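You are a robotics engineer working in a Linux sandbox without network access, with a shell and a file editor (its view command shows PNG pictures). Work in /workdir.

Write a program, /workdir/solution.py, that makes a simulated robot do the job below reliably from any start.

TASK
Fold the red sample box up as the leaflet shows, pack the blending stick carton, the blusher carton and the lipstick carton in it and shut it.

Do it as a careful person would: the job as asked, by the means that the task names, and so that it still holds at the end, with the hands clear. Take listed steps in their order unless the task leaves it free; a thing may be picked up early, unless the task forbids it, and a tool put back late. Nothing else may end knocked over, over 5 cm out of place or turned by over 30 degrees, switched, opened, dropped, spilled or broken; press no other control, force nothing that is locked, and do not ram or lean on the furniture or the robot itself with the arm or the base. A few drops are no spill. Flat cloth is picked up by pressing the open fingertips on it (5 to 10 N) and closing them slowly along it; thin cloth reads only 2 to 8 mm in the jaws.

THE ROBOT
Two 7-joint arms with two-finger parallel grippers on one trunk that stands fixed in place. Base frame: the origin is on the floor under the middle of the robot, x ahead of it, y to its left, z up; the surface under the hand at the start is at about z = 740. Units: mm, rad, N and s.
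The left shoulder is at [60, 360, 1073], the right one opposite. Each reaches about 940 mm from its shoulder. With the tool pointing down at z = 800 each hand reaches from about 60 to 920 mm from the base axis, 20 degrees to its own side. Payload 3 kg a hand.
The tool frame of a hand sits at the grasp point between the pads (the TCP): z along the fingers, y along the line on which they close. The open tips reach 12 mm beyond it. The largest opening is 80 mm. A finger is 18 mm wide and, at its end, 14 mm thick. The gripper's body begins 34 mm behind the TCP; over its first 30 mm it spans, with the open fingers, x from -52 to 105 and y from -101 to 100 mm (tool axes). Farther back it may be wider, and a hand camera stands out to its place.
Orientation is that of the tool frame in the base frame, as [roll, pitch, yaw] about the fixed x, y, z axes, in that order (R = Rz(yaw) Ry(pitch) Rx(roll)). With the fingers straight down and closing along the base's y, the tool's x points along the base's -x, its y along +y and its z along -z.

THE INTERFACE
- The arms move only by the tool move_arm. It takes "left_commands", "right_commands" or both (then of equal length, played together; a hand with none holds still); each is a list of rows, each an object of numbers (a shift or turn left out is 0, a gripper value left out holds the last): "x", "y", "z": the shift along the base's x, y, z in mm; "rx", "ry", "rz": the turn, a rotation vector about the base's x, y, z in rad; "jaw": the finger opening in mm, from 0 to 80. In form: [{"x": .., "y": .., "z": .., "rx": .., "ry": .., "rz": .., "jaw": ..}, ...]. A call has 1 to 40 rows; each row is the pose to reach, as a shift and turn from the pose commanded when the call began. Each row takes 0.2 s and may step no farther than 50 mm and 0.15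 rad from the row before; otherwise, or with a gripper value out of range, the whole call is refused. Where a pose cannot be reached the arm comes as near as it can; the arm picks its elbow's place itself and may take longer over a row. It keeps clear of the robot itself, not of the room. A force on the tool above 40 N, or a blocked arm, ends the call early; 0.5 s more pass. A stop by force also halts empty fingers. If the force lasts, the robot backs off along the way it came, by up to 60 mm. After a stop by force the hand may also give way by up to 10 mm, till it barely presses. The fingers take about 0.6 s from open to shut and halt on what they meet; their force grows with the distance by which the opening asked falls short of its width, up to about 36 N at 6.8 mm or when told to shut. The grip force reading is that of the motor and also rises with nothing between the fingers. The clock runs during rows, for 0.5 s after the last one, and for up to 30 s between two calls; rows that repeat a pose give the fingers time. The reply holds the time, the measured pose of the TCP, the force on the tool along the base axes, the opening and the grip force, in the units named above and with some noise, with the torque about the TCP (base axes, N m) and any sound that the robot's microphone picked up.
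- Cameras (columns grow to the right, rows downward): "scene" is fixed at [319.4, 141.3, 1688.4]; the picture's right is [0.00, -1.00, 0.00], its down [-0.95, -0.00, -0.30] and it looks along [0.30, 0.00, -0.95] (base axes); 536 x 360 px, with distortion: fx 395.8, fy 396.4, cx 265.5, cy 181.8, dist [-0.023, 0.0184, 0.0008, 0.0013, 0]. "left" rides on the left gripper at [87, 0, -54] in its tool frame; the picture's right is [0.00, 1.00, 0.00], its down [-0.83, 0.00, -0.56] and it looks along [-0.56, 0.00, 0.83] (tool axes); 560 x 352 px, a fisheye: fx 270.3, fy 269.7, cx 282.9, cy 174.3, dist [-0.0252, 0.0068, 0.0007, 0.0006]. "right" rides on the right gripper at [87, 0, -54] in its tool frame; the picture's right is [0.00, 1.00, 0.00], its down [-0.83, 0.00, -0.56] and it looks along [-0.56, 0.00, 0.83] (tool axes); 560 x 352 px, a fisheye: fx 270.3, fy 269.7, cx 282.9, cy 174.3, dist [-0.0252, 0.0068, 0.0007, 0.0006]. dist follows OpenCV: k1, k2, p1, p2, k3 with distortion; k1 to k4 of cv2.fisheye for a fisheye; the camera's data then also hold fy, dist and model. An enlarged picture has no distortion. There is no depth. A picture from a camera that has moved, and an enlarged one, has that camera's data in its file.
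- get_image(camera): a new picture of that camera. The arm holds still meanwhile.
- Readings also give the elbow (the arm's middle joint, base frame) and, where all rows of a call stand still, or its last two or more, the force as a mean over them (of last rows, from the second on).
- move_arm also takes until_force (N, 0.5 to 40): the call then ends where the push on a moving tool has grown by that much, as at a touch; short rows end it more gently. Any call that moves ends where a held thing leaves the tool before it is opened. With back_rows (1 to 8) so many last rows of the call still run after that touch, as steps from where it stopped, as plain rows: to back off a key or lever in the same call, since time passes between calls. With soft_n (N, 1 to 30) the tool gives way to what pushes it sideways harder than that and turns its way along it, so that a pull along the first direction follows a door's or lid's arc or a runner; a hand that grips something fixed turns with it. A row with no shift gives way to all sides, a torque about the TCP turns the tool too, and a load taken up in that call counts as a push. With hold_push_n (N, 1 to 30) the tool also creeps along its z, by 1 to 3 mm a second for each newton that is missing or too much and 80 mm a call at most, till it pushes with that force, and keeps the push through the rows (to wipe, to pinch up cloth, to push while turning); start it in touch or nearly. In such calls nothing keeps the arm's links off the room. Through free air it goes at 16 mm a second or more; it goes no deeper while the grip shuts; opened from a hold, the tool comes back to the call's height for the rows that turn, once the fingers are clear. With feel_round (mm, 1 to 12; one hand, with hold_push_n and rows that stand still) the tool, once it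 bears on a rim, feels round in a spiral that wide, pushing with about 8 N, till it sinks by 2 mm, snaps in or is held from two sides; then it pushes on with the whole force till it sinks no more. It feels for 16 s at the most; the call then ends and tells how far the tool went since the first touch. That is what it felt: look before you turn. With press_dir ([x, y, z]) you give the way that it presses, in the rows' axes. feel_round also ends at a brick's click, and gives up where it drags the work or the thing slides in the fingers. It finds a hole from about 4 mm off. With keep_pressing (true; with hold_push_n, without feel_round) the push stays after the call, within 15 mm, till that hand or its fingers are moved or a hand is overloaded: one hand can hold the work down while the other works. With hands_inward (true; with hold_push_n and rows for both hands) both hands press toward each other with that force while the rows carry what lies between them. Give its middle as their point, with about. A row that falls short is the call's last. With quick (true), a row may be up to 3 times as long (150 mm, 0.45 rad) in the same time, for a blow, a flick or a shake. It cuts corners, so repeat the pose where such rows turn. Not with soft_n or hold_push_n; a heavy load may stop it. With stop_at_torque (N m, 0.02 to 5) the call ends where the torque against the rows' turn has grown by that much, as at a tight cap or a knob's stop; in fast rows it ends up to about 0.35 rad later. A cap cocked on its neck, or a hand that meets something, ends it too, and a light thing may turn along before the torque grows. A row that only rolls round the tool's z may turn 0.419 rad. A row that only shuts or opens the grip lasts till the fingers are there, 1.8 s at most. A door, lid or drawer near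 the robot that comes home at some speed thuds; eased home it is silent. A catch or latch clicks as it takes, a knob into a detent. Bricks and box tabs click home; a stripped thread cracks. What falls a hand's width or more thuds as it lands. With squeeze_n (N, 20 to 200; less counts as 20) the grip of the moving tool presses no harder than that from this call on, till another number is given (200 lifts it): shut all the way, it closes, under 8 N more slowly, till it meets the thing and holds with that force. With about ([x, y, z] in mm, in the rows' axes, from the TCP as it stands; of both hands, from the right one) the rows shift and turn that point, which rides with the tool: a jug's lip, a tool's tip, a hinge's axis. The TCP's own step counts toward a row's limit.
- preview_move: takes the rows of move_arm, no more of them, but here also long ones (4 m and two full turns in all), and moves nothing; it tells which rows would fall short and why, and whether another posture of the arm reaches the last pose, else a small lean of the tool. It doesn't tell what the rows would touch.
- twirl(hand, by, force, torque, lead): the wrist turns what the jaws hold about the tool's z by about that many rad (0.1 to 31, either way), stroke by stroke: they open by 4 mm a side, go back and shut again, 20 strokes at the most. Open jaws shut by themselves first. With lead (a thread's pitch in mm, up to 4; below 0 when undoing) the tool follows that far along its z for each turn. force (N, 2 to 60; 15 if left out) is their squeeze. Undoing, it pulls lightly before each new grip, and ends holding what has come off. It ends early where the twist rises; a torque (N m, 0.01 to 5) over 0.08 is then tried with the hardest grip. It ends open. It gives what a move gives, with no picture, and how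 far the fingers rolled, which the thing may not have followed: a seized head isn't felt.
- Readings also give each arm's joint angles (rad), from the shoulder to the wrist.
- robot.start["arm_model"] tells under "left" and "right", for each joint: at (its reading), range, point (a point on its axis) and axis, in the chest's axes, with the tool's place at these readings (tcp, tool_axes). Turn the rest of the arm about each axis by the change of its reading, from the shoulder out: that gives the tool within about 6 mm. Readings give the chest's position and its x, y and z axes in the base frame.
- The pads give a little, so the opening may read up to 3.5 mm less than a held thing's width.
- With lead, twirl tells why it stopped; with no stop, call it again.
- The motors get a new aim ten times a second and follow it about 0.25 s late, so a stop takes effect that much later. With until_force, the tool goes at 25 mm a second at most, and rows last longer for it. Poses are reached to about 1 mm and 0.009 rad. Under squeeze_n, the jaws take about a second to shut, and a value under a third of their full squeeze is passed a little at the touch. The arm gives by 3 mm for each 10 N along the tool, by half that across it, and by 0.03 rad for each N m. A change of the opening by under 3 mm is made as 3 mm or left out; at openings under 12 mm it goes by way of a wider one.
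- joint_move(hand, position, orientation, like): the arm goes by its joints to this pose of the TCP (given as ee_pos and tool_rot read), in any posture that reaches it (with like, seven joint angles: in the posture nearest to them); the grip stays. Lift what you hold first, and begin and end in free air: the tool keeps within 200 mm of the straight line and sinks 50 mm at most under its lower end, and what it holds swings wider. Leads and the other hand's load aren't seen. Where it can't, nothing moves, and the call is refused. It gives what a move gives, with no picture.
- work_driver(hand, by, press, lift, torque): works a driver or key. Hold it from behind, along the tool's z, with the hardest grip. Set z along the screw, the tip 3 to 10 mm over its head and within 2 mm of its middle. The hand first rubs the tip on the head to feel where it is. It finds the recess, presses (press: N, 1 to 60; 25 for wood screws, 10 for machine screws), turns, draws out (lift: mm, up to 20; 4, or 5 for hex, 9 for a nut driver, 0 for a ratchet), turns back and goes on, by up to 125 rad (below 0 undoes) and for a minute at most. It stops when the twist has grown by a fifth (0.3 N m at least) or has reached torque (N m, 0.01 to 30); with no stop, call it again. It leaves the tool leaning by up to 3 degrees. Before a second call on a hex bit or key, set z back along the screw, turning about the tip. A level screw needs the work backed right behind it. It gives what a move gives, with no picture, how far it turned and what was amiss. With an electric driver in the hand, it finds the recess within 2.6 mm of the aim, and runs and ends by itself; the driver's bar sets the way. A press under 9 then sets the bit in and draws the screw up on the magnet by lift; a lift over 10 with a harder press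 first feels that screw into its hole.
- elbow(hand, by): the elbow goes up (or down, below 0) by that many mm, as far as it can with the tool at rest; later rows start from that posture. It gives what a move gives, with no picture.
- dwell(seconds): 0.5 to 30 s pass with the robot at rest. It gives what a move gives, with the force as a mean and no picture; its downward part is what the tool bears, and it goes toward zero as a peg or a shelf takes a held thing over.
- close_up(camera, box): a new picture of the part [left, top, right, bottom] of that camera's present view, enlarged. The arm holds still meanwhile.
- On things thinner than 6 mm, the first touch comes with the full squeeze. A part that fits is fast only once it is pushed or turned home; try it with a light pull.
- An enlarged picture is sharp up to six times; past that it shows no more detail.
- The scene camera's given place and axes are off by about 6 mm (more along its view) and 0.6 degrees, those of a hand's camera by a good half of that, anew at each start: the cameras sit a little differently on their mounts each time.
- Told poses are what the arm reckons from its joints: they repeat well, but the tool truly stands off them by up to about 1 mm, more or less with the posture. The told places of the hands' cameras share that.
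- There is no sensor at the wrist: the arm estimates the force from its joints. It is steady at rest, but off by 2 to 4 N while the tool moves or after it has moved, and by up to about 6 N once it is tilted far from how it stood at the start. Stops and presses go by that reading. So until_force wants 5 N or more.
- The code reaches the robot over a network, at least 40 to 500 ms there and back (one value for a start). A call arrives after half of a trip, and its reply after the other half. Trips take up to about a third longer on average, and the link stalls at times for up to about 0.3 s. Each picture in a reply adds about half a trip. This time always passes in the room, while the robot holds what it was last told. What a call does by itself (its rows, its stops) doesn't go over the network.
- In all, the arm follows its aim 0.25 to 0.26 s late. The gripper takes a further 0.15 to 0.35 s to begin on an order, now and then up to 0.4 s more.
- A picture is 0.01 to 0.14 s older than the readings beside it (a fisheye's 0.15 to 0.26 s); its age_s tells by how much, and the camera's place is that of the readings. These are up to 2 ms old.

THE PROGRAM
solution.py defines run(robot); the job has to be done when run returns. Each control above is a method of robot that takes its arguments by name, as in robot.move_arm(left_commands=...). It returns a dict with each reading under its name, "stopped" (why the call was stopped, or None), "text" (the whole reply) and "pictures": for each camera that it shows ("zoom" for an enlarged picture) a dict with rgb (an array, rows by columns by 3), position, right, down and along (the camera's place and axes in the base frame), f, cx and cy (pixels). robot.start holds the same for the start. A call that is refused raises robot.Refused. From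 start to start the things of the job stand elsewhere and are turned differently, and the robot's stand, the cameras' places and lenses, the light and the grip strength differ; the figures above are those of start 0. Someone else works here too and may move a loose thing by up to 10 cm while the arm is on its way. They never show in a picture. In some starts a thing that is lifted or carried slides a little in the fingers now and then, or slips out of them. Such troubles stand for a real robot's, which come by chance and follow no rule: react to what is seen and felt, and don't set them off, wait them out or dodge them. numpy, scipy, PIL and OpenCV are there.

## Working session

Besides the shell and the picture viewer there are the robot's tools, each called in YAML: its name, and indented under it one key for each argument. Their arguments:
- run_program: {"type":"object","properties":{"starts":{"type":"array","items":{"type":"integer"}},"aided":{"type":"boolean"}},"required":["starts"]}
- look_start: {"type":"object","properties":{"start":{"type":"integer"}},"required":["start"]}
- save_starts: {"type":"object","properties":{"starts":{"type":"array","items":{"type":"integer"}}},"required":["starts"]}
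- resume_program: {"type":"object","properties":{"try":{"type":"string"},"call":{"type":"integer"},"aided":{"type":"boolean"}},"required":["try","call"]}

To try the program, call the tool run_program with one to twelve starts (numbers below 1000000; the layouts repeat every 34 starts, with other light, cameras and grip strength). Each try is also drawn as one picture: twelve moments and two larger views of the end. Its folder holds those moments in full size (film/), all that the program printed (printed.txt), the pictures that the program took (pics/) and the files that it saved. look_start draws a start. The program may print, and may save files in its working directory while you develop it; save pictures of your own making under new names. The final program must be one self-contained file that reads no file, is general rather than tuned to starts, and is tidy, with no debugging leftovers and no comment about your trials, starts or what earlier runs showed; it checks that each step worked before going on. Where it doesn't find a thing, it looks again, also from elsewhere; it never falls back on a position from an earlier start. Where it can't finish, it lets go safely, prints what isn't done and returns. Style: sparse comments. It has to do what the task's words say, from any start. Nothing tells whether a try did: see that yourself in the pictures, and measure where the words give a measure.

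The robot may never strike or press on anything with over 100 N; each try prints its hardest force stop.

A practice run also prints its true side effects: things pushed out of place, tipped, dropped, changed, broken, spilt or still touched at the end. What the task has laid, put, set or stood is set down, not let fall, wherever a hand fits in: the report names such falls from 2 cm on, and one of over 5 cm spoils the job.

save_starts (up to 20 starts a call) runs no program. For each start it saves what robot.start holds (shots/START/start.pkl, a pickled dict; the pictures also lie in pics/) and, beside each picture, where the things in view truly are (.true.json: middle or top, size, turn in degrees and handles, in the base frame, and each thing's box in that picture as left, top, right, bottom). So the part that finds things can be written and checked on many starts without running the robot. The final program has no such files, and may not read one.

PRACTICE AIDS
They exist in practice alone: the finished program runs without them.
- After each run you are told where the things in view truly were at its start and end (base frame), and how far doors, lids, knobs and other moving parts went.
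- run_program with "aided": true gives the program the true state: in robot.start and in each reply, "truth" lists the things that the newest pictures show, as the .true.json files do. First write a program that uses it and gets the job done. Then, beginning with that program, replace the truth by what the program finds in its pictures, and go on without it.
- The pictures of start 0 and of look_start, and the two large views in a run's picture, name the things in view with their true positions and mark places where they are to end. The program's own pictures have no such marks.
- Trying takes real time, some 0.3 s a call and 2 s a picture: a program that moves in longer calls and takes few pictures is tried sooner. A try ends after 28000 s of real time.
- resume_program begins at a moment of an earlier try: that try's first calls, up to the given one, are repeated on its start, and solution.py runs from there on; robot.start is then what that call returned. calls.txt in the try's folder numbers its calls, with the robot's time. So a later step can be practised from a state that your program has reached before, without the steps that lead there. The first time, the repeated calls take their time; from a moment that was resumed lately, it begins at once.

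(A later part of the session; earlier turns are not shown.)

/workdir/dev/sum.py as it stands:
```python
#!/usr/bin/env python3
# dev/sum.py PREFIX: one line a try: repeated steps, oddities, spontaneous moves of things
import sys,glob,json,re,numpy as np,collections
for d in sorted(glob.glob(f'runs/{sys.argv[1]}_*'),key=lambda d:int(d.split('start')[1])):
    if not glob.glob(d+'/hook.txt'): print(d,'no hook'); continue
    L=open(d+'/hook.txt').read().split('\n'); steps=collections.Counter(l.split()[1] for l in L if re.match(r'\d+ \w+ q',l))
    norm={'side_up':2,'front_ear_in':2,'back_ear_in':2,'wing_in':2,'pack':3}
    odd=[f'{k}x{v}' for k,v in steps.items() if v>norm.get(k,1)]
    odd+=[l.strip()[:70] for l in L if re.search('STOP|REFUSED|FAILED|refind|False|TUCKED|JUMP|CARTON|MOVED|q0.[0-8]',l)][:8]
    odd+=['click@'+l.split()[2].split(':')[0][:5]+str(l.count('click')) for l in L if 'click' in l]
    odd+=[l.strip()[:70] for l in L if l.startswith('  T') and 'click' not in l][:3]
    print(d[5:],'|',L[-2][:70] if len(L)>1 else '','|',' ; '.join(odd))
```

```bash
cd /workdir; cat src/f_fold.py
```

```text
# ---------------------------------------------------------------- folding (poses are in the box frame)
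# Card springs back by nearly half, so free panels are bent far past their place and held there a while.

def hold(hands, hand, spot, depth=6.5):
    """Presses flat card down with shut fingers; the arm's give sets the force."""
    R = tool(WORK_YAW[hand], 0, -25 if hand == 'right' else 25)
    hands.reach(hand, shut((*spot, 55), R))
    hands.one(hand, shut((*spot, 8), R), step=25)
    hands.one(hand, shut((*spot, CARD - depth), R), step=2.5)


def edge_pad(s, yaw, point, over, to_y=0):
    """The pad that raises a panel on side s. Past the table's edge it is tilted so as to reach lower."""
    tilt, jaw = (2.7, 60) if s > 0 else (-7 + 4.3 * over, 70)
    return pad(point, tool(yaw, tilt, to_y), jaw, s)


def fold_over(hands, hand, at, length, now, peak, overhangs):
    """Raises a panel by its edge with one pad and lays it over. at(distance from the crease, height) is the pad's pose."""
    push = 6
    angles, floor, below = ((-10, -3, 4, 12, 22, 34, 47), -5, 0) if overhangs else ((12, 22, 34, 47), 0, 5)

    def edge(angle, r, below=0):
        return at(r * cos(angle) + 1.4 * sin(angle), 1.4 + r * sin(angle) - 1.4 * cos(angle) - below)

    def lift(angles, floor, below):
        """Returns whether the edge is still on the pad. The give of the jaws tells how hard the pad presses."""
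        nonlocal push
        push = max(6, push - 2)
        hands.one(hand, at(length + 7, hands.pose(hand)[0][2] - 12), at(length + 6, 6), step=15)
        free = hands.width(hand)
        hands.one(hand, at(length + 4, floor), at(length - push, floor), step=2)
        for angle in angles:
            hands.one(hand, edge(angle, length - push, below), step=1.5)
            give = hands.width(hand) - free
            if give < 0.3 and angle > max(angles[0], 0):
                return False
            push = min(push + np.clip(2.3 * ((1.35 if overhangs else 1.6) - give), 0.2, 2), 12)
        return True

    for attempt in range(4 if now < 25 else 0):
        if not overhangs and (now < 8 or attempt):
            # This lift may slip off, but leaves the edge high enough for the pad to get a hold.
            lift((3, 7, 12, 17, 22, 26), -2, 0)
        if lift(angles, floor, below):
            break
    else:
        hands.one(hand, at(length + 7, 25), at(length + 4, 3), step=15)
    hands.one(hand, edge(47, length - push, below), edge(60, length - push, below), step=2.5)
    hands.one(hand, *[edge(a, length - 10) for a in np.arange(peak, 85, -10)[::-1]], step=4)
    hands.wait(8)
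    hands.one(hand, at(8, length - 7), at(length - 10, length - 3), at(length - 10, length + 30), step=15)


def side_up(hands, box, s, peak):
    def at(out, z, y=32):
        return edge_pad(s, -90, (s * (91.5 + out), y, z), np.clip((28 - out) / 28, 0, 1))

    hold(hands, 'right', (-35 * s, -34))
    hands.reach('left', at(49, 100, 100), over=0)
    hands.reach('left', at(49, 55), over=0)
    fold_over(hands, 'left', at, 43.2, box[named('side', s)], peak, s < 0)
    hands.move([moved(hands.pose('right'), z=60)], [at(28, 80, 110)], step=15)


def take_side(hands, hand, s, y, lean):
    grip = V(s * 92.5, y, 31), tool(WORK_YAW[hand], 2 * s, lean), 40
    hands.reach(hand, moved(grip, z=45))
    hands.one(hand, grip, step=15)
    hands.one(hand, moved(grip, jaw=0), squeeze_n=200)


def leave_side(hands, hand):
    hands.one(hand, moved(hands.pose(hand), jaw=30))
    hands.rise(hand, 50, step=20)


def sweep_ear(hands, hand, s, peak):
    end = -1 if hand == 'right' else 1
    R = tool(WORK_YAW[hand], 0, 15 * end)

    def at(angle, z=20):
        off = 1.4 + 21.5 * abs(cos(angle)) + 10 * abs(sin(angle))
        return shut((s * (91.5 - 31 * sin(angle) + off * cos(angle)), end * (53.2 + 31 * cos(angle) + off * sin(angle)), z), R)

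    hands.reach(hand, at(-55, 60))
    hands.one(hand, at(-55), step=20)
    hands.one(hand, *[at(a) for a in np.linspace(-55, peak, 15)], step=8)
    hands.wait(3)
    hands.one(hand, at(120), at(80), at(75, 65), step=15)


def front_ear_in(hands, box, s, peak):
    take_side(hands, 'left', s, 43, 23)
    sweep_ear(hands, 'right', s, peak)
    leave_side(hands, 'left')


def tip_over(hands, hand, crease, angle, at_top=None):
    """Tips the box, held by a side, over one of its creases, so that the table bends the panel beyond."""
    p, R, _ = hands.pose(hand)
    pivot = V(0, crease, CARD / 2)
    way = [(pivot + T @ (p - pivot), T @ R, None) for T in map(Rx, np.linspace(0, -np.sign(crease) * angle, 10))]
    hands.one(hand, *way, turn=0.08, step=20)
    hands.wait(3)
    if at_top:
        at_top()
    hands.one(hand, *way[::-1], turn=0.1, step=20)
    leave_side(hands, hand)


def start_front_wall(hands, box, angle):
    hands.one('right', shut((0, -300, 190), tool(90, 0, -15)))
    take_side(hands, 'left', -1, -15, 18)
    tip_over(hands, 'left', -56.5, angle)


def front_wall_up(hands, box, hold_s):
    def at(y, z):
        return by((-9, 0, 9), (0, y, z), tool(90, 0, -25))

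    hands.reach('right', at(-160, 50))
    hold(hands, 'left', (0, 44), 5.5)
    hands.one('right', at(-152, 13), step=15)
    hands.one('right', at(-137, 13), at(-131, 24), step=3)
    hands.one('right', at(-112, 49), at(-85, 62), at(-66, 60), at(-54, 57), step=5)
    hands.wait(hold_s)
    hands.one('right', at(-100, 60), at(-135, 66), at(-150, 100), step=15)
    hands.rise('left', 60)


def crease_wall_top(hands, box, hold_s):
    """The upper of the two creases would give first; a grip across it makes the lower one give."""
    def at(wall, top, jaw, out=14):
        return V(0, -56.5, 1.4) + 43 * V(0, -cos(wall), sin(wall)) + out * V(0, -cos(top), sin(top)), tool(0, 0, top - 90), jaw

    hands.reach('right', at(58, 62, 44, 85), over=160)
    hold(hands, 'left', (0, 44), 5.5)
    hands.one('right', at(58, 62, 44, 25), step=15)
    hands.one('right', at(58, 62, 44), step=4)
    hands.one('right', at(58, 62, 0), squeeze_n=200)
    hands.one('right', at(54, 83, 0, 12), at(42, 87, 0, 13), at(22, 90, 0), turn=0.08, step=5)
    hands.wait(hold_s)
    hands.one('right', at(42, 84, 0), step=10)
    hands.one('right', at(42, 84, 30))
    hands.one('right', at(42, 80, 30, 75), step=15)
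    hands.rise('left', 60)


def roll_inner_wall(hands, box):
    """One finger rolls the inner wall over; then both pinch the double wall until its tabs drop into the slots."""
    def at(y, z, lean=32, jaw=40, back=0.0):
        return by((0, jaw / 2 + back, 12), (0, y, z), tool(0, 0, -lean), jaw)

    def snug(y, z, lean, slack):
        return at(y, z, lean, (y + 57.9) / cos(lean) + slack)

    def pinch(lean):
        return by((0, 0, 12), (0, -52.5, 9), tool(0, 0, lean))

    hands.reach('right', at(-112, 105, back=13.5), over=160)
    hold(hands, 'left', (0, 44), 5.5)
    hands.one('right', at(-108, 70, back=13.5), step=20)
    hands.one('right', *[at(y, z, back=13.5) for y, z in ((-88, 74), (-63, 81), (-41, 79))], step=6)
    hands.one('right', at(-25, 67, back=13.5), step=4)
    hands.one('right', at(-32.5, 52), at(-31, 43), step=3)
    hands.one('right', at(-31, 35, 28, 34), at(-34, 29, 28, 28), step=2, turn=0.04)
    hands.one('left', moved(hands.pose('left'), z=12), shut((0, 125, 70), tool(-90, 0, 25)), step=15)
    hands.one('right', snug(-31, 27, 20, 2), snug(-30, 22, 0, 1), snug(-31, 9, 0, 1), step=2.5, turn=0.06)
    clicks = hands.clicks
    for _ in range(4):
        hands.one('right', pinch(0), squeeze_n=200, step=1.5)
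        for _ in range(12):
            hands.one('right', pinch(5), pinch(-3), pinch(0), turn=0.04)
            if hands.width('right') < 11.5:
                # Pressing down drags the inner wall along, which seats the tabs.
                hands.one('right', moved(pinch(0), z=-4), step=1.5)
            hands.wait(3)
            if hands.clicks >= clicks + 2:
                break
        hands.one('right', moved(pinch(0), jaw=50))
        hands.rise('right', 60, step=20)
        if hands.clicks < clicks + 2:
            press_front_wall(hands)
            hands.rise('right', 40)
        if hands.clicks >= clicks + 2:
            return
        hands.one('right', moved(pinch(0), z=70, jaw=40))
        hands.one('right', moved(pinch(0), jaw=40), step=10)


def press_front_wall(hands):
    R = tool(90, 0, -20)
    hands.reach('right', shut((0, -50, 80), R))
    hands.one('right', shut((0, -47, 52), R), step=15)
    hands.one('right', shut((0, -47, 39.5), R), step=2.5)


def back_ear_in(hands, box, s, peak):
    press_front_wall(hands)
    sweep_ear(hands, 'left', s, peak)
    hands.rise('right', 40)


def wing_in(hands, box, s, peak):
    def at(out, z):
        over = np.clip((28 - out) / 28, 0, 1)
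        return edge_pad(s, 90, (s * (87 + out), 154 - 12 * over, z), over, -10 * over)

    hold(hands, 'left', (-30 * s, 193))
    hands.reach('right', at(41, 55))
    fold_over(hands, 'right', at, 35, box[named('wing', s)], peak, s < 0)
    hands.move([moved(hands.pose('right'), y=-40, z=60)], [moved(hands.pose('left'), z=60)], step=15)


def start_flap(hands, box, angle):
    def let_go():
        hands.one('left', moved(hands.pose('left'), z=10), shut((0, 262, 45), tool(-90, 0, 25)), step=15)

    hold(hands, 'left', (-10, 217), 5)
    take_side(hands, 'right', -1, 20, -28)
    tip_over(hands, 'right', 203, angle, let_go)


def flap_in(hands, box, y):
    """The flap is left at about 60 degrees: its spring against the inner wall is what keeps the lid shut."""
    def at(y, z):
        return by((-9, 0, 9), (35, y, z), tool(-90, 0, 20))

    hands.reach('left', at(250, 40))
    hold(hands, 'right', (-20, 140), 5.8)
    hands.one('left', at(245, 11), step=15)
    hands.one('left', at(232, 11), at(225, 14), at(213, 20), step=2.5)
    hands.one('left', at(y, 25), step=3)
    hands.wait(8)
    hands.one('left', at(225, 25), at(255, 60), step=15)
    hands.one('right', moved(hands.pose('right'), z=40), shut((0, 60, 120), tool(90, 0, -20)), step=20)


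def start_back_wall(hands, box, angle):
    take_side(hands, 'right', -1, 20, -28)
    tip_over(hands, 'right', 56.5, angle)


def behind_lid(first, last):
    """The left hand's way as it pushes the straight back wall and lid from one angle to another."""
    way = []
    for a in np.linspace(first, last, 9):
        end = V(56.5 + 147 * cos(a) + 1.4 * sin(a), 1.4 + 147 * sin(a) - 1.4 * cos(a))
        way.append(by((-9, 0, 9), (0, *(end - 17 * V(cos(max(a, 65)), sin(max(a, 65))))), tool(-90, 0, 25)))
    return way


def back_wall_up(hands, box, hold_s):
    way = behind_lid(max(11, box['back wall'] - 8), 94)
    hold(hands, 'right', (0, -8), 5.5)
    hands.reach('left', moved(way[0], y=40, z=50), over=190)
    hands.one('left', moved(way[0], y=25), step=20)
    hands.one('left', *way, step=8)
    hands.wait(hold_s)
    way = behind_lid(90, 36)
    hands.one('left', *way, moved(way[-1], y=35), step=15)
    hands.rise('right', 70)


def on_lid(wall, lid, along, off=0.0):
    """A point on the lid's outside, that far from its crease."""
    a, n = wall + lid, CARD / 2 + off
    return V(0, 56.5 + 43.2 * cos(wall) + along * cos(a) + n * sin(a), 1.4 + 43.2 * sin(wall) + along * sin(a) - n * cos(a))


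def hold_front(hands):
    R = tool(90, 0, -40)
    hands.reach('right', shut((0, -60, 80), R))
    hands.one('right', shut((0, -60, 47), R), step=15)
    hands.one('right', shut((0, -60, 33), R), step=2)


def crease_lid(hands, box, peak):
    def at(wall, lid, along=75, off=0.5):
        return by((-8, 0, 10), on_lid(wall, lid, along, off), tool(-90, 0, 25))

    way = behind_lid(box['back wall'] - 4, 90)
    hold_front(hands)
    hands.reach('left', moved(way[0], y=35), over=210)
    hands.one('left', *way, at(90, 15, 83), at(90, 30, 78), at(90, 45), at(90, peak), step=8)
    hands.wait(4)
    hands.one('left', at(90, 45), at(90, 35), at(70, 30), at(45, 28, off=15), step=15)
    hands.rise('right', 50)


def on_heel(wall, lid, off=0):
    return by((-8, 0, 10), on_lid(wall, lid, 15, off), tool(-90, 0, 43))


def on_crease(lid):
    """The fingertip lies flat on the lid just ahead of its crease, and presses the box on the table."""
    return by((4, 0, 12), (0, 57.6, 38.6), tool(-90, 0, 90 - lid))


def tuck_flap(hands):
    """The left hand brings the lid down and holds it, while the right one guides the flap in behind the front wall."""
    def on_flap(lid, flap, off=0.0, along=20):
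        a, n = lid + flap, 2.2 + off
        point = 0, 56.5 - 103.2 * sin(lid) - along * sin(a) + n * cos(a), 44.6 + 103.2 * cos(lid) + along * cos(a) + n * sin(a)
        return by((-7.5, 0, 10.5), point, tool(90, 0, -8))

    hold_front(hands)
    hands.reach('left', moved(on_heel(45, 36, 12), y=45, z=30), over=210)
    hands.one('left', on_heel(45, 36, 12), step=20)
    hands.one('left', on_heel(50, 37), on_heel(70, 37), on_heel(90, 40), step=4)
    hands.one('left', on_crease(48), step=2)
    hands.one('right', shut((0, -68, 55), tool(90, 0, -40)), shut((0, -120, 85), tool(90, 0, -25)), step=10)
    hands.one('right', on_flap(45, 60, 15, 70), on_flap(36, 60, 5), step=20)
    hands.one('right', on_flap(45, 60), on_flap(56, 62), step=4)
    steps = (58, 75, -0.5), (61, 90, -1), (65, 105, -1.5), (71, 106, -1.5), (77, 103, -1.5)
    hands.move([on_flap(*s) for s in steps], [on_crease(s[0]) for s in steps], step=2.5)
    off = moved(hands.pose('right'), y=-20)
    hands.one('right', off, moved(off, y=-20, z=40), step=5)


def press_lid(hands):
    hands.one('right', shut((0, -27, 100), tool(90, 0, -15)), step=25)
    hands.one('right', shut((0, -32, 42), tool(90, 0, -15)), step=3)
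    hands.wait(5)
    hands.rise('right', 40, step=4)
    hands.rise('left', 40, step=4)


def let_lid_up(hands):
    hands.one('left', on_crease(48), on_heel(85, 40), on_heel(60, 37), on_heel(40, 36, 12), step=4)
    hands.one('left', moved(hands.pose('left'), y=45, z=30), step=15)


def named(panel, s):
    return panel + ('+' if s > 0 else '-')
```

```bash
cd /workdir; cat src/a_base.py src/e_hands.py
```

```text
"""Folds the red sample box, packs the three cartons in it and shuts it.

The blank is first turned so that its lid points to the left and one side overhangs the table's
edge. The right hand then works from the front wall's end and the left hand from the lid's end.
Box frame: origin in the middle of the base, y toward the lid, z up from the table top.
Lengths are in mm, angles in degrees.
"""
import itertools
import re

import cv2
import numpy as np
from scipy import ndimage
from scipy.spatial import ConvexHull
from scipy.spatial.transform import Rotation

TABLE = 740.0
CARD = 2.8
DOWN = np.diag([-1.0, 1.0, -1.0])


class GiveUp(Exception):
    """The job cannot be finished."""


class Stopped(Exception):
    """A move ended early."""


def V(*a):
    return np.array(a, float)


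def cos(a):
    return np.cos(np.radians(a))


def sin(a):
    return np.sin(np.radians(a))


def wrap(a, span=360):
    return (a + span / 2) % span - span / 2


def Rx(a):
    return V((1, 0, 0), (0, cos(a), -sin(a)), (0, sin(a), cos(a)))


def Ry(a):
    return V((cos(a), 0, sin(a)), (0, 1, 0), (-sin(a), 0, cos(a)))


def Rz(a):
    return V((cos(a), -sin(a), 0), (sin(a), cos(a), 0), (0, 0, 1))


def unit(v):
    return v / np.maximum(np.linalg.norm(v, axis=-1, keepdims=True), 1e-9)


# ---------------------------------------------------------------- the hands

ELBOW_OUT = [-0.55, 1.1, 0.95, 2.0, -1.15, 0.5, -0.5]
TIP = V(*[(x, y, 12) for x in (-6, 6) for y in (-13.5, 13.5)], *[(x, y, 9) for x in (-9, 9) for y in (-14.5, 14.5)])


def tool(yaw, to_x=0, to_y=0):
    """A hand that points down, turned by yaw, its wrist leaning toward +x and +y."""
    return Rx(-to_y) @ Ry(to_x) @ Rz(yaw) @ DOWN


def by(local, point, R, jaw=0):
    """The pose (position, orientation, opening) that brings this point of the tool to point."""
    return V(*point) - R @ V(*local), R, jaw


def shut(point, R):
    """Shut fingers with their tip over point and their lowest corner at its height."""
    tip = R @ V(0, 0, 12)
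    return V(*point) - (tip[0], tip[1], (TIP @ R.T)[:, 2].min()), R, 0


def pad(point, R, jaw, side):
    """Open fingers; the lower edge of the pad on that side (along x) is at point."""
    y = np.sign(R[0, 1] * side) * jaw / 2
    tip = R @ V(0, y, 12)
    return V(*point) - (tip[0], tip[1], ((TIP * (1, 0, 1) + (0, y, 0)) @ R.T)[:, 2].min()), R, jaw


def moved(pose, x=0, y=0, z=0, jaw=None):
    return pose[0] + (x, y, z), pose[1], pose[2] if jaw is None else jaw


class Hands:
    """Moves the two hands through poses given in a frame on the table."""

    def __init__(self, robot):
        self.robot, self.reading = robot, robot.start
        self.carrying, self.clicks = False, 0
        self.aim = {hand: self.measured(hand) for hand in SHOULDER}
        self.frame()

    def frame(self, x=0, y=0, yaw=0):
        self.origin, self.axes = V(x, y, TABLE), Rz(yaw)

    def measured(self, hand):
        return V(*self.reading[hand + '_ee_pos']), Rotation.from_euler('xyz', self.reading[hand + '_tool_rot']).as_matrix()

    def width(self, hand):
        return self.reading[hand + '_gripper_width']

    def pose(self, hand):
        p, R = self.aim[hand]
        return self.axes.T @ (p - self.origin), self.axes.T @ R, None

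    def call(self, control, **arguments):
        try:
            self.reading = {**self.reading, **getattr(self.robot, control)(**arguments)}
        except self.robot.Refused as why:
            raise Stopped(str(why))
        self.clicks += sum(line.count('click') for line in self.reading['text'].splitlines() if line.startswith('heard'))
        return self.reading

    def rows(self, ways, step, turn):
        """Both hands' ways cut into equal numbers of short steps."""
        rows = {hand: [(*self.aim[hand], None)] for hand in ways}
        for i in range(max(map(len, ways.values()))):
            legs = {}
            for hand, way in ways.items():
                p, R, jaw = way[min(i, len(way) - 1)] if way else self.pose(hand)
                p0, R0, _ = rows[hand][-1]
                spin = Rotation.from_matrix(self.axes @ R @ R0.T).as_rotvec()
                legs[hand] = p0, R0, self.origin + self.axes @ p - p0, spin, jaw
            n = int(np.ceil(max(max(np.linalg.norm(leg[2]) / step, np.linalg.norm(leg[3]) / turn, 1) for leg in legs.values())))
            for hand, (p0, R0, shift, spin, jaw) in legs.items():
                rows[hand] += [(p0 + shift * k / n, Rotation.from_rotvec(spin * k / n).as_matrix() @ R0, jaw)
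                               for k in range(1, n + 1)]
        return {hand: r[1:] for hand, r in rows.items()}

    def command(self, hand, p, R, jaw):
        p0, R0 = self.aim[hand]
        values = map(float, (*(p - p0), *Rotation.from_matrix(R @ R0.T).as_rotvec()))
        return {**dict(zip(('x', 'y', 'z', 'rx', 'ry', 'rz'), values)), **({} if jaw is None else {'jaw': float(jaw)})}

    def move(self, right=(), left=(), step=40, turn=0.13, **options):
        """Returns whether a touch that was asked for ended the move."""
        ways = {'right': right, 'left': left}
        rows = self.rows(ways, step, turn)
        moving = [hand for hand in ways if ways[hand]]
        for _ in range(12):
            commands = {hand + '_commands': [self.command(hand, *row) for row in rows[hand][:40]] for hand in moving}
            why = self.call('move_arm', **commands, **options)['stopped']
            done = 40
            if why:
                self.aim = {hand: self.measured(hand) for hand in ways}
                if 'left the tool' not in why and 'until_force' in options:
                    return True
                if 'left the tool' not in why or self.carrying:
                    raise Stopped(why)
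                # Card sliding off a finger also counts as a lost thing: both hands go on from there.
                row = re.search(r'row (\d+)', why)
                done, moving = max(int(row.group(1)) - 2, 0) if row else 0, list(ways)
            else:
                self.aim.update({hand: rows[hand][:40][-1][:2] for hand in moving})
                if any(np.linalg.norm(self.measured(hand)[0] - self.aim[hand][0]) > 20 for hand in moving):
                    self.aim = {hand: self.measured(hand) for hand in ways}
                    raise Stopped('a hand fell short of its pose')
            rows = {hand: r[done:] for hand, r in rows.items()}
            if not rows['left']:
                return False
        raise Stopped('a move kept stopping')

    def one(self, hand, *way, **options):
        return self.move(**{hand: way}, **options)

    def rise(self, hand, by_mm, step=15):
        self.one(hand, moved(self.pose(hand), z=by_mm), step=step)

    def swing_elbow_out(self, hand):
        """Keeps the arms apart. Close to the trunk there may be no such posture; the arm then stays as it is."""
        p, R = self.aim[hand]
        angles = Rotation.from_matrix(R).as_euler('xyz').tolist()
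        try:
            why = self.call('joint_move', hand=hand, position=p.tolist(), orientation=angles, like=ELBOW_OUT)['stopped']
        except Stopped:
            return
        if why:
            self.aim = {hand: self.measured(hand) for hand in SHOULDER}
            raise Stopped(why)

    def reach(self, hand, pose, over=130):
        """Goes to a pose in free air from above. A big change of posture dips the tool, so it is made high up."""
        for way in ([moved(pose, z=over - pose[0][2])] if over > pose[0][2] else []) + [pose]:
            self.one(hand, way, step=45, turn=0.145)
            self.swing_elbow_out(hand)

    def wait(self, seconds):
        self.call('dwell', seconds=seconds)
```

```bash
cd /workdir; python3 dev/sum.py 056; cat dev/lg.py; python3 dev/lg.py 056_start54 40 80 r,l box | cut -c1-260
```

```text
056_start27 | 617 shut_lid q0.98 (1,-1,-2) ERR0.6,2.2,0.5 t0 wt=73/80 bw=90 l=86/93  | squarex2 ; click@roll_2
056_start28 | 626 shut_lid q0.98 (-2,-4,-2) wt=74/80 bw=90 l=86/94 lf=58/86 | squarex3 ; STOP 447 tip_over:781 stopped in row 10 (right hand): the force on the ; click@roll_2
056_start29 | 675 shut_lid q0.96 (3,-6,-2) bw=88 l=88/93 lf=58/86 | squarex7 ; click@roll_2
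056_start31 | 675 shut_lid q0.99 (-0,-5,-363) wt=73/80 bw=89 l=87/93 | squarex7 ; STOP 85 square:1126 stopped in row 3 (left hand): the force on the too ; REFUSED sweep_ear:759 it found no way there; nothing moved ; REFUSED sweep_ear:759 it found no way there; nothing moved ; click@roll_2
056_start32 | 624 shut_lid q0.99 (1,-2,-2) wt=73/85 bw=91 l=85/94 lf=55/85 | squarex5 ; STOP 67 square:1126 stopped in row 6 (right hand): the force on the to ; click@roll_2
056_start33 | 622 shut_lid q0.99 (-6,-0,-2) bw=92 l=85/93 lf=55/87 | squarex4 ; REFUSED sweep_ear:759 it found no way there; nothing moved ; click@roll_2
056_start45 | 626 shut_lid q0.98 (6,-1,-2) bw=91 l=86/93 lf=58/87 | squarex4 ; REFUSED sweep_ear:759 it found no way there; nothing moved ; click@roll_2
056_start48 | 623 shut_lid q0.99 (4,-4,-2) bw=92 l=85/94 lf=56/86 | squarex4 ; click@roll_2
056_start50 | 696 shut_lid q0.98 (-3,4,-3) wt=73/81 bw=87 l=88/93 | squarex8 ; roll_inner_wallx2 ; REFUSED sweep_ear:759 it found no way there; nothing moved ; 291 square q0.99 (-0,26,-0) JUMP25 ; 308 square q0.99 (-0,28,0) JUMP26 ; STOP 339 roll_inner_wall:839 stopped in row 4 (right hand): the force  ; MOVED 341 back_off:1101 red sam [434, -73, 741] [-1, 37, 0] ; 346 roll_inner_wall q0.94 (0,39,0) JUMP36 fw=50/49 wt=25/39 ; click@roll_2
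056_start54 | 666 shut_lid q0.99 (8,-3,0) wt=74/82 bw=90 l=86/93 lf=56/86 | squarex7 ; STOP 68 square:1126 stopped in row 5 (right hand): the force on the to ; STOP 85 square:1126 stopped in row 2 (right hand): the force on the to ; REFUSED sweep_ear:759 it found no way there; nothing moved ; click@roll_2
056_start56 | 649 shut_lid q0.99 (3,2,357) bw=89 l=87/92 lf=57/87 | squarex5 ; click@roll_2
056_start58 | 662 shut_lid q0.99 (1,-4,-2) wt=73/81 bw=90/87 l=86/94 lf=57/86 | squarex6 ; REFUSED sweep_ear:759 it found no way there; nothing moved ; click@roll_2
#!/usr/bin/env python3
import sys,json,numpy as np
run,a,b=sys.argv[1],int(sys.argv[2]),int(sys.argv[3]); hands=sys.argv[4].split(','); keys=sys.argv[5].split(',') if len(sys.argv)>5 else []
def sh(n): return (''.join(w[0] for w in n[14:].split()) or 'box') if n.startswith('red sample box') else n
for l in open(f'runs/{run}/log.jsonl'):
    r={**globals().get("r",{}),**json.loads(l)}
    if not a<=r['n']<=b or r['control']=='get_image': continue
    o,A=np.array(r['o']),np.array(r['A']); s=f"{r['n']} {r['tag'].split(':')[1]} t{r['clock']:.0f}"
    for h in hands:
        h={'r':'right','l':'left'}[h]; p=(np.array(r[h+'_ee_pos'])-o)@A; f=np.array(r[h+'_wrist_force'])@A
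        s+=f" {h[0]}({p[0]:.1f},{p[1]:.1f},{p[2]:.1f}) F({f[0]:.0f},{f[1]:.0f},{f[2]:.0f}) w{r[h+'_gripper_width']:.1f}"+(f" g{r[h+'_grasp_force']:.0f}" if r[h+'_grasp_force']>1 else '')
    t=r['truth']; t=t['things'] if isinstance(t,dict) else t; T={sh(x['name']):x for x in t or []}
    for k in keys:
        if k not in T: continue
        if k=='box': c=(np.array(T[k]['centre'])-o)@A; s+=f" box({c[0]:.0f},{c[1]:.0f},{c[2]:.0f},{T[k]['yaw']:.0f})"+(f"t{T[k]['tilt']}" if T[k]['tilt'] else '')
        else: s+=f" {k}={T[k].get('now')}"
    print(s+(' STOP' if r['stopped'] else ''))
41 1123 t58 r(617.0,-162.9,129.5) F(1,2,1) w35.6 l(636.4,88.0,215.4) F(2,-2,1) w80.0 box(598,-60,1,-78)
42 1123 t60 r(617.8,-163.0,129.7) F(1,0,1) w0.0 l(636.4,88.2,215.3) F(1,-1,0) w80.0 box(598,-60,1,-78)
43 1123 t61 r(616.8,-162.1,72.7) F(-1,-2,2) w0.0 l(636.2,88.0,215.6) F(1,-1,1) w80.0 box(598,-60,1,-78)
44 1123 t62 r(616.7,-162.8,72.3) F(0,-1,2) w0.0 l(636.4,88.0,215.3) F(1,-2,1) w80.0 box(598,-60,1,-78)
45 1123 t63 r(616.7,-162.8,72.6) F(-0,-2,2) w0.0 l(616.7,50.7,130.5) F(0,-1,1) w0.0 g18 box(598,-60,1,-78)
46 1123 t65 r(616.7,-162.6,72.6) F(-0,-1,2) w0.0 l(617.2,51.1,130.7) F(0,-2,-1) w0.0 g18 box(598,-60,1,-78)
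47 1123 t66 r(616.5,-162.5,72.8) F(0,0,2) w0.0 l(616.6,51.4,73.6) F(0,-2,1) w0.0 g18 box(598,-60,1,-78)
48 1123 t67 r(616.7,-162.5,72.6) F(-0,1,2) w0.0 l(616.8,51.8,72.6) F(1,0,1) w0.0 g18 box(598,-60,1,-78)
49 1124 t68 r(617.1,-161.7,20.7) F(1,-0,1) w0.0 l(617.0,51.4,20.7) F(1,-1,1) w0.0 g18 box(598,-60,1,-78)
50 1125 t69 r(617.1,-162.3,16.2) F(-0,0,7) w0.0 l(616.8,51.6,16.1) F(-1,0,8) w0.0 g18 box(598,-60,1,-78)
51 1126 t76 r(481.1,-212.2,16.1) F(3,0,6) w0.0 l(480.9,2.7,16.2) F(3,2,6) w0.0 g18 box(486,-105,1,-77)
52 1127 t77 r(480.5,-211.9,52.8) F(-2,0,2) w0.0 l(480.3,2.0,52.7) F(0,-1,-1) w0.0 g18 box(486,-105,2,-77)
53 1070 t78 r(480.2,-212.7,189.9) F(0,-1,-0) w0.0 l(480.6,2.5,189.5) F(0,-2,0) w0.0 g18 box(486,-105,2,-77)
54 1082 t80 r(-0.3,-94.9,199.8) F(1,1,2) w80.0 l(-0.0,184.9,214.7) F(0,-2,0) w80.0 box(-28,36,2,-77)
55 1083 t81 r(-0.4,-94.9,199.8) F(0,1,2) w80.0 l(-0.0,184.9,214.6) F(0,-2,0) w80.0 box(-28,36,2,-77)
58 1123 t82 r(452.2,-193.1,130.3) F(0,-1,1) w40.9 l(513.7,44.2,214.6) F(0,-2,0) w80.0 box(486,-105,2,-77)
59 1123 t83 r(452.1,-193.0,130.2) F(0,-1,1) w7.8 l(513.7,44.0,214.6) F(-0,-1,0) w80.0 box(486,-105,2,-77)
60 1123 t84 r(452.7,-193.3,72.9) F(-1,-0,1) w0.0 l(513.7,44.1,214.7) F(1,-2,0) w80.0 box(486,-105,2,-77)
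61 1123 t85 r(452.3,-193.7,72.7) F(-0,0,1) w0.0 l(513.7,44.1,214.6) F(1,-1,0) w80.0 box(486,-105,2,-77)
62 1123 t86 r(452.7,-193.4,72.9) F(-1,0,2) w0.0 l(557.4,-7.5,130.2) F(0,-1,1) w0.0 g18 box(486,-105,2,-77)
63 1123 t87 r(452.6,-193.4,72.9) F(-1,0,2) w0.0 l(557.4,-7.5,130.2) F(-0,-1,1) w0.0 g18 box(486,-105,2,-77)
64 1123 t88 r(452.5,-193.6,73.0) F(0,-2,2) w0.0 l(556.8,-7.9,73.0) F(-0,-1,1) w0.0 g18 box(486,-105,2,-77)
65 1123 t89 r(452.7,-193.2,72.9) F(1,-0,2) w0.0 l(557.9,-7.2,73.3) F(0,-1,1) w0.0 g18 box(486,-105,2,-77)
66 1124 t90 r(452.7,-193.1,21.0) F(1,-0,2) w0.0 l(557.5,-7.5,21.1) F(1,-2,1) w0.0 g18 box(486,-105,2,-77)
67 1125 t91 r(452.3,-193.2,16.4) F(-2,-1,7) w0.0 l(557.8,-7.0,16.1) F(-1,-1,6) w0.0 g18 box(486,-105,1,-77)
68 1126 t93 r(461.9,-199.8,16.2) F(-1,2,0) w0.0 l(542.8,-2.9,16.1) F(-1,0,5) w0.0 g18 box(482,-106,1,-72) STOP
69 1101 t95 r(462.0,-209.3,75.7) F(1,-1,1) w0.0 l(543.1,7.7,76.0) F(0,-1,-1) w0.0 g18 box(482,-106,2,-72)
70 1070 t96 r(462.0,-209.5,190.3) F(2,0,0) w0.0 l(543.4,7.4,189.5) F(1,-1,0) w0.0 g18 box(482,-106,2,-72)
71 1082 t98 r(0.3,-95.1,200.3) F(0,-0,2) w79.7 l(0.1,185.1,214.9) F(1,-2,-1) w80.0 box(-42,35,2,-72)
72 1083 t99 r(0.2,-94.9,200.3) F(-0,-0,2) w79.7 l(0.1,185.1,214.9) F(1,-2,-1) w80.0 box(-42,35,2,-72)
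75 1123 t100 r(447.4,-191.9,130.1) F(-1,-0,-1) w47.7 l(524.6,44.4,214.8) F(1,-1,-0) w80.0 box(482,-106,2,-72)
76 1123 t101 r(447.7,-192.8,129.9) F(1,0,0) w15.8 l(524.6,44.2,214.9) F(2,-2,-0) w80.0 box(482,-106,2,-72)
77 1123 t102 r(448.2,-192.6,72.5) F(0,0,0) w0.0 l(524.5,44.3,214.9) F(1,-2,0) w80.0 box(482,-106,2,-72)
78 1123 t103 r(448.3,-192.9,72.7) F(0,1,0) w0.0 l(524.5,44.2,214.8) F(0,-2,0) w80.0 box(482,-106,2,-72)
79 1123 t104 r(448.1,-192.9,72.8) F(0,0,0) w0.0 l(552.7,-6.7,129.3) F(0,-1,1) w0.0 g18 box(482,-106,2,-72)
80 1123 t105 r(448.1,-192.8,72.7) F(0,0,0) w0.0 l(552.5,-6.8,130.1) F(1,0,0) w0.0 g18 box(482,-106,2,-72)
```

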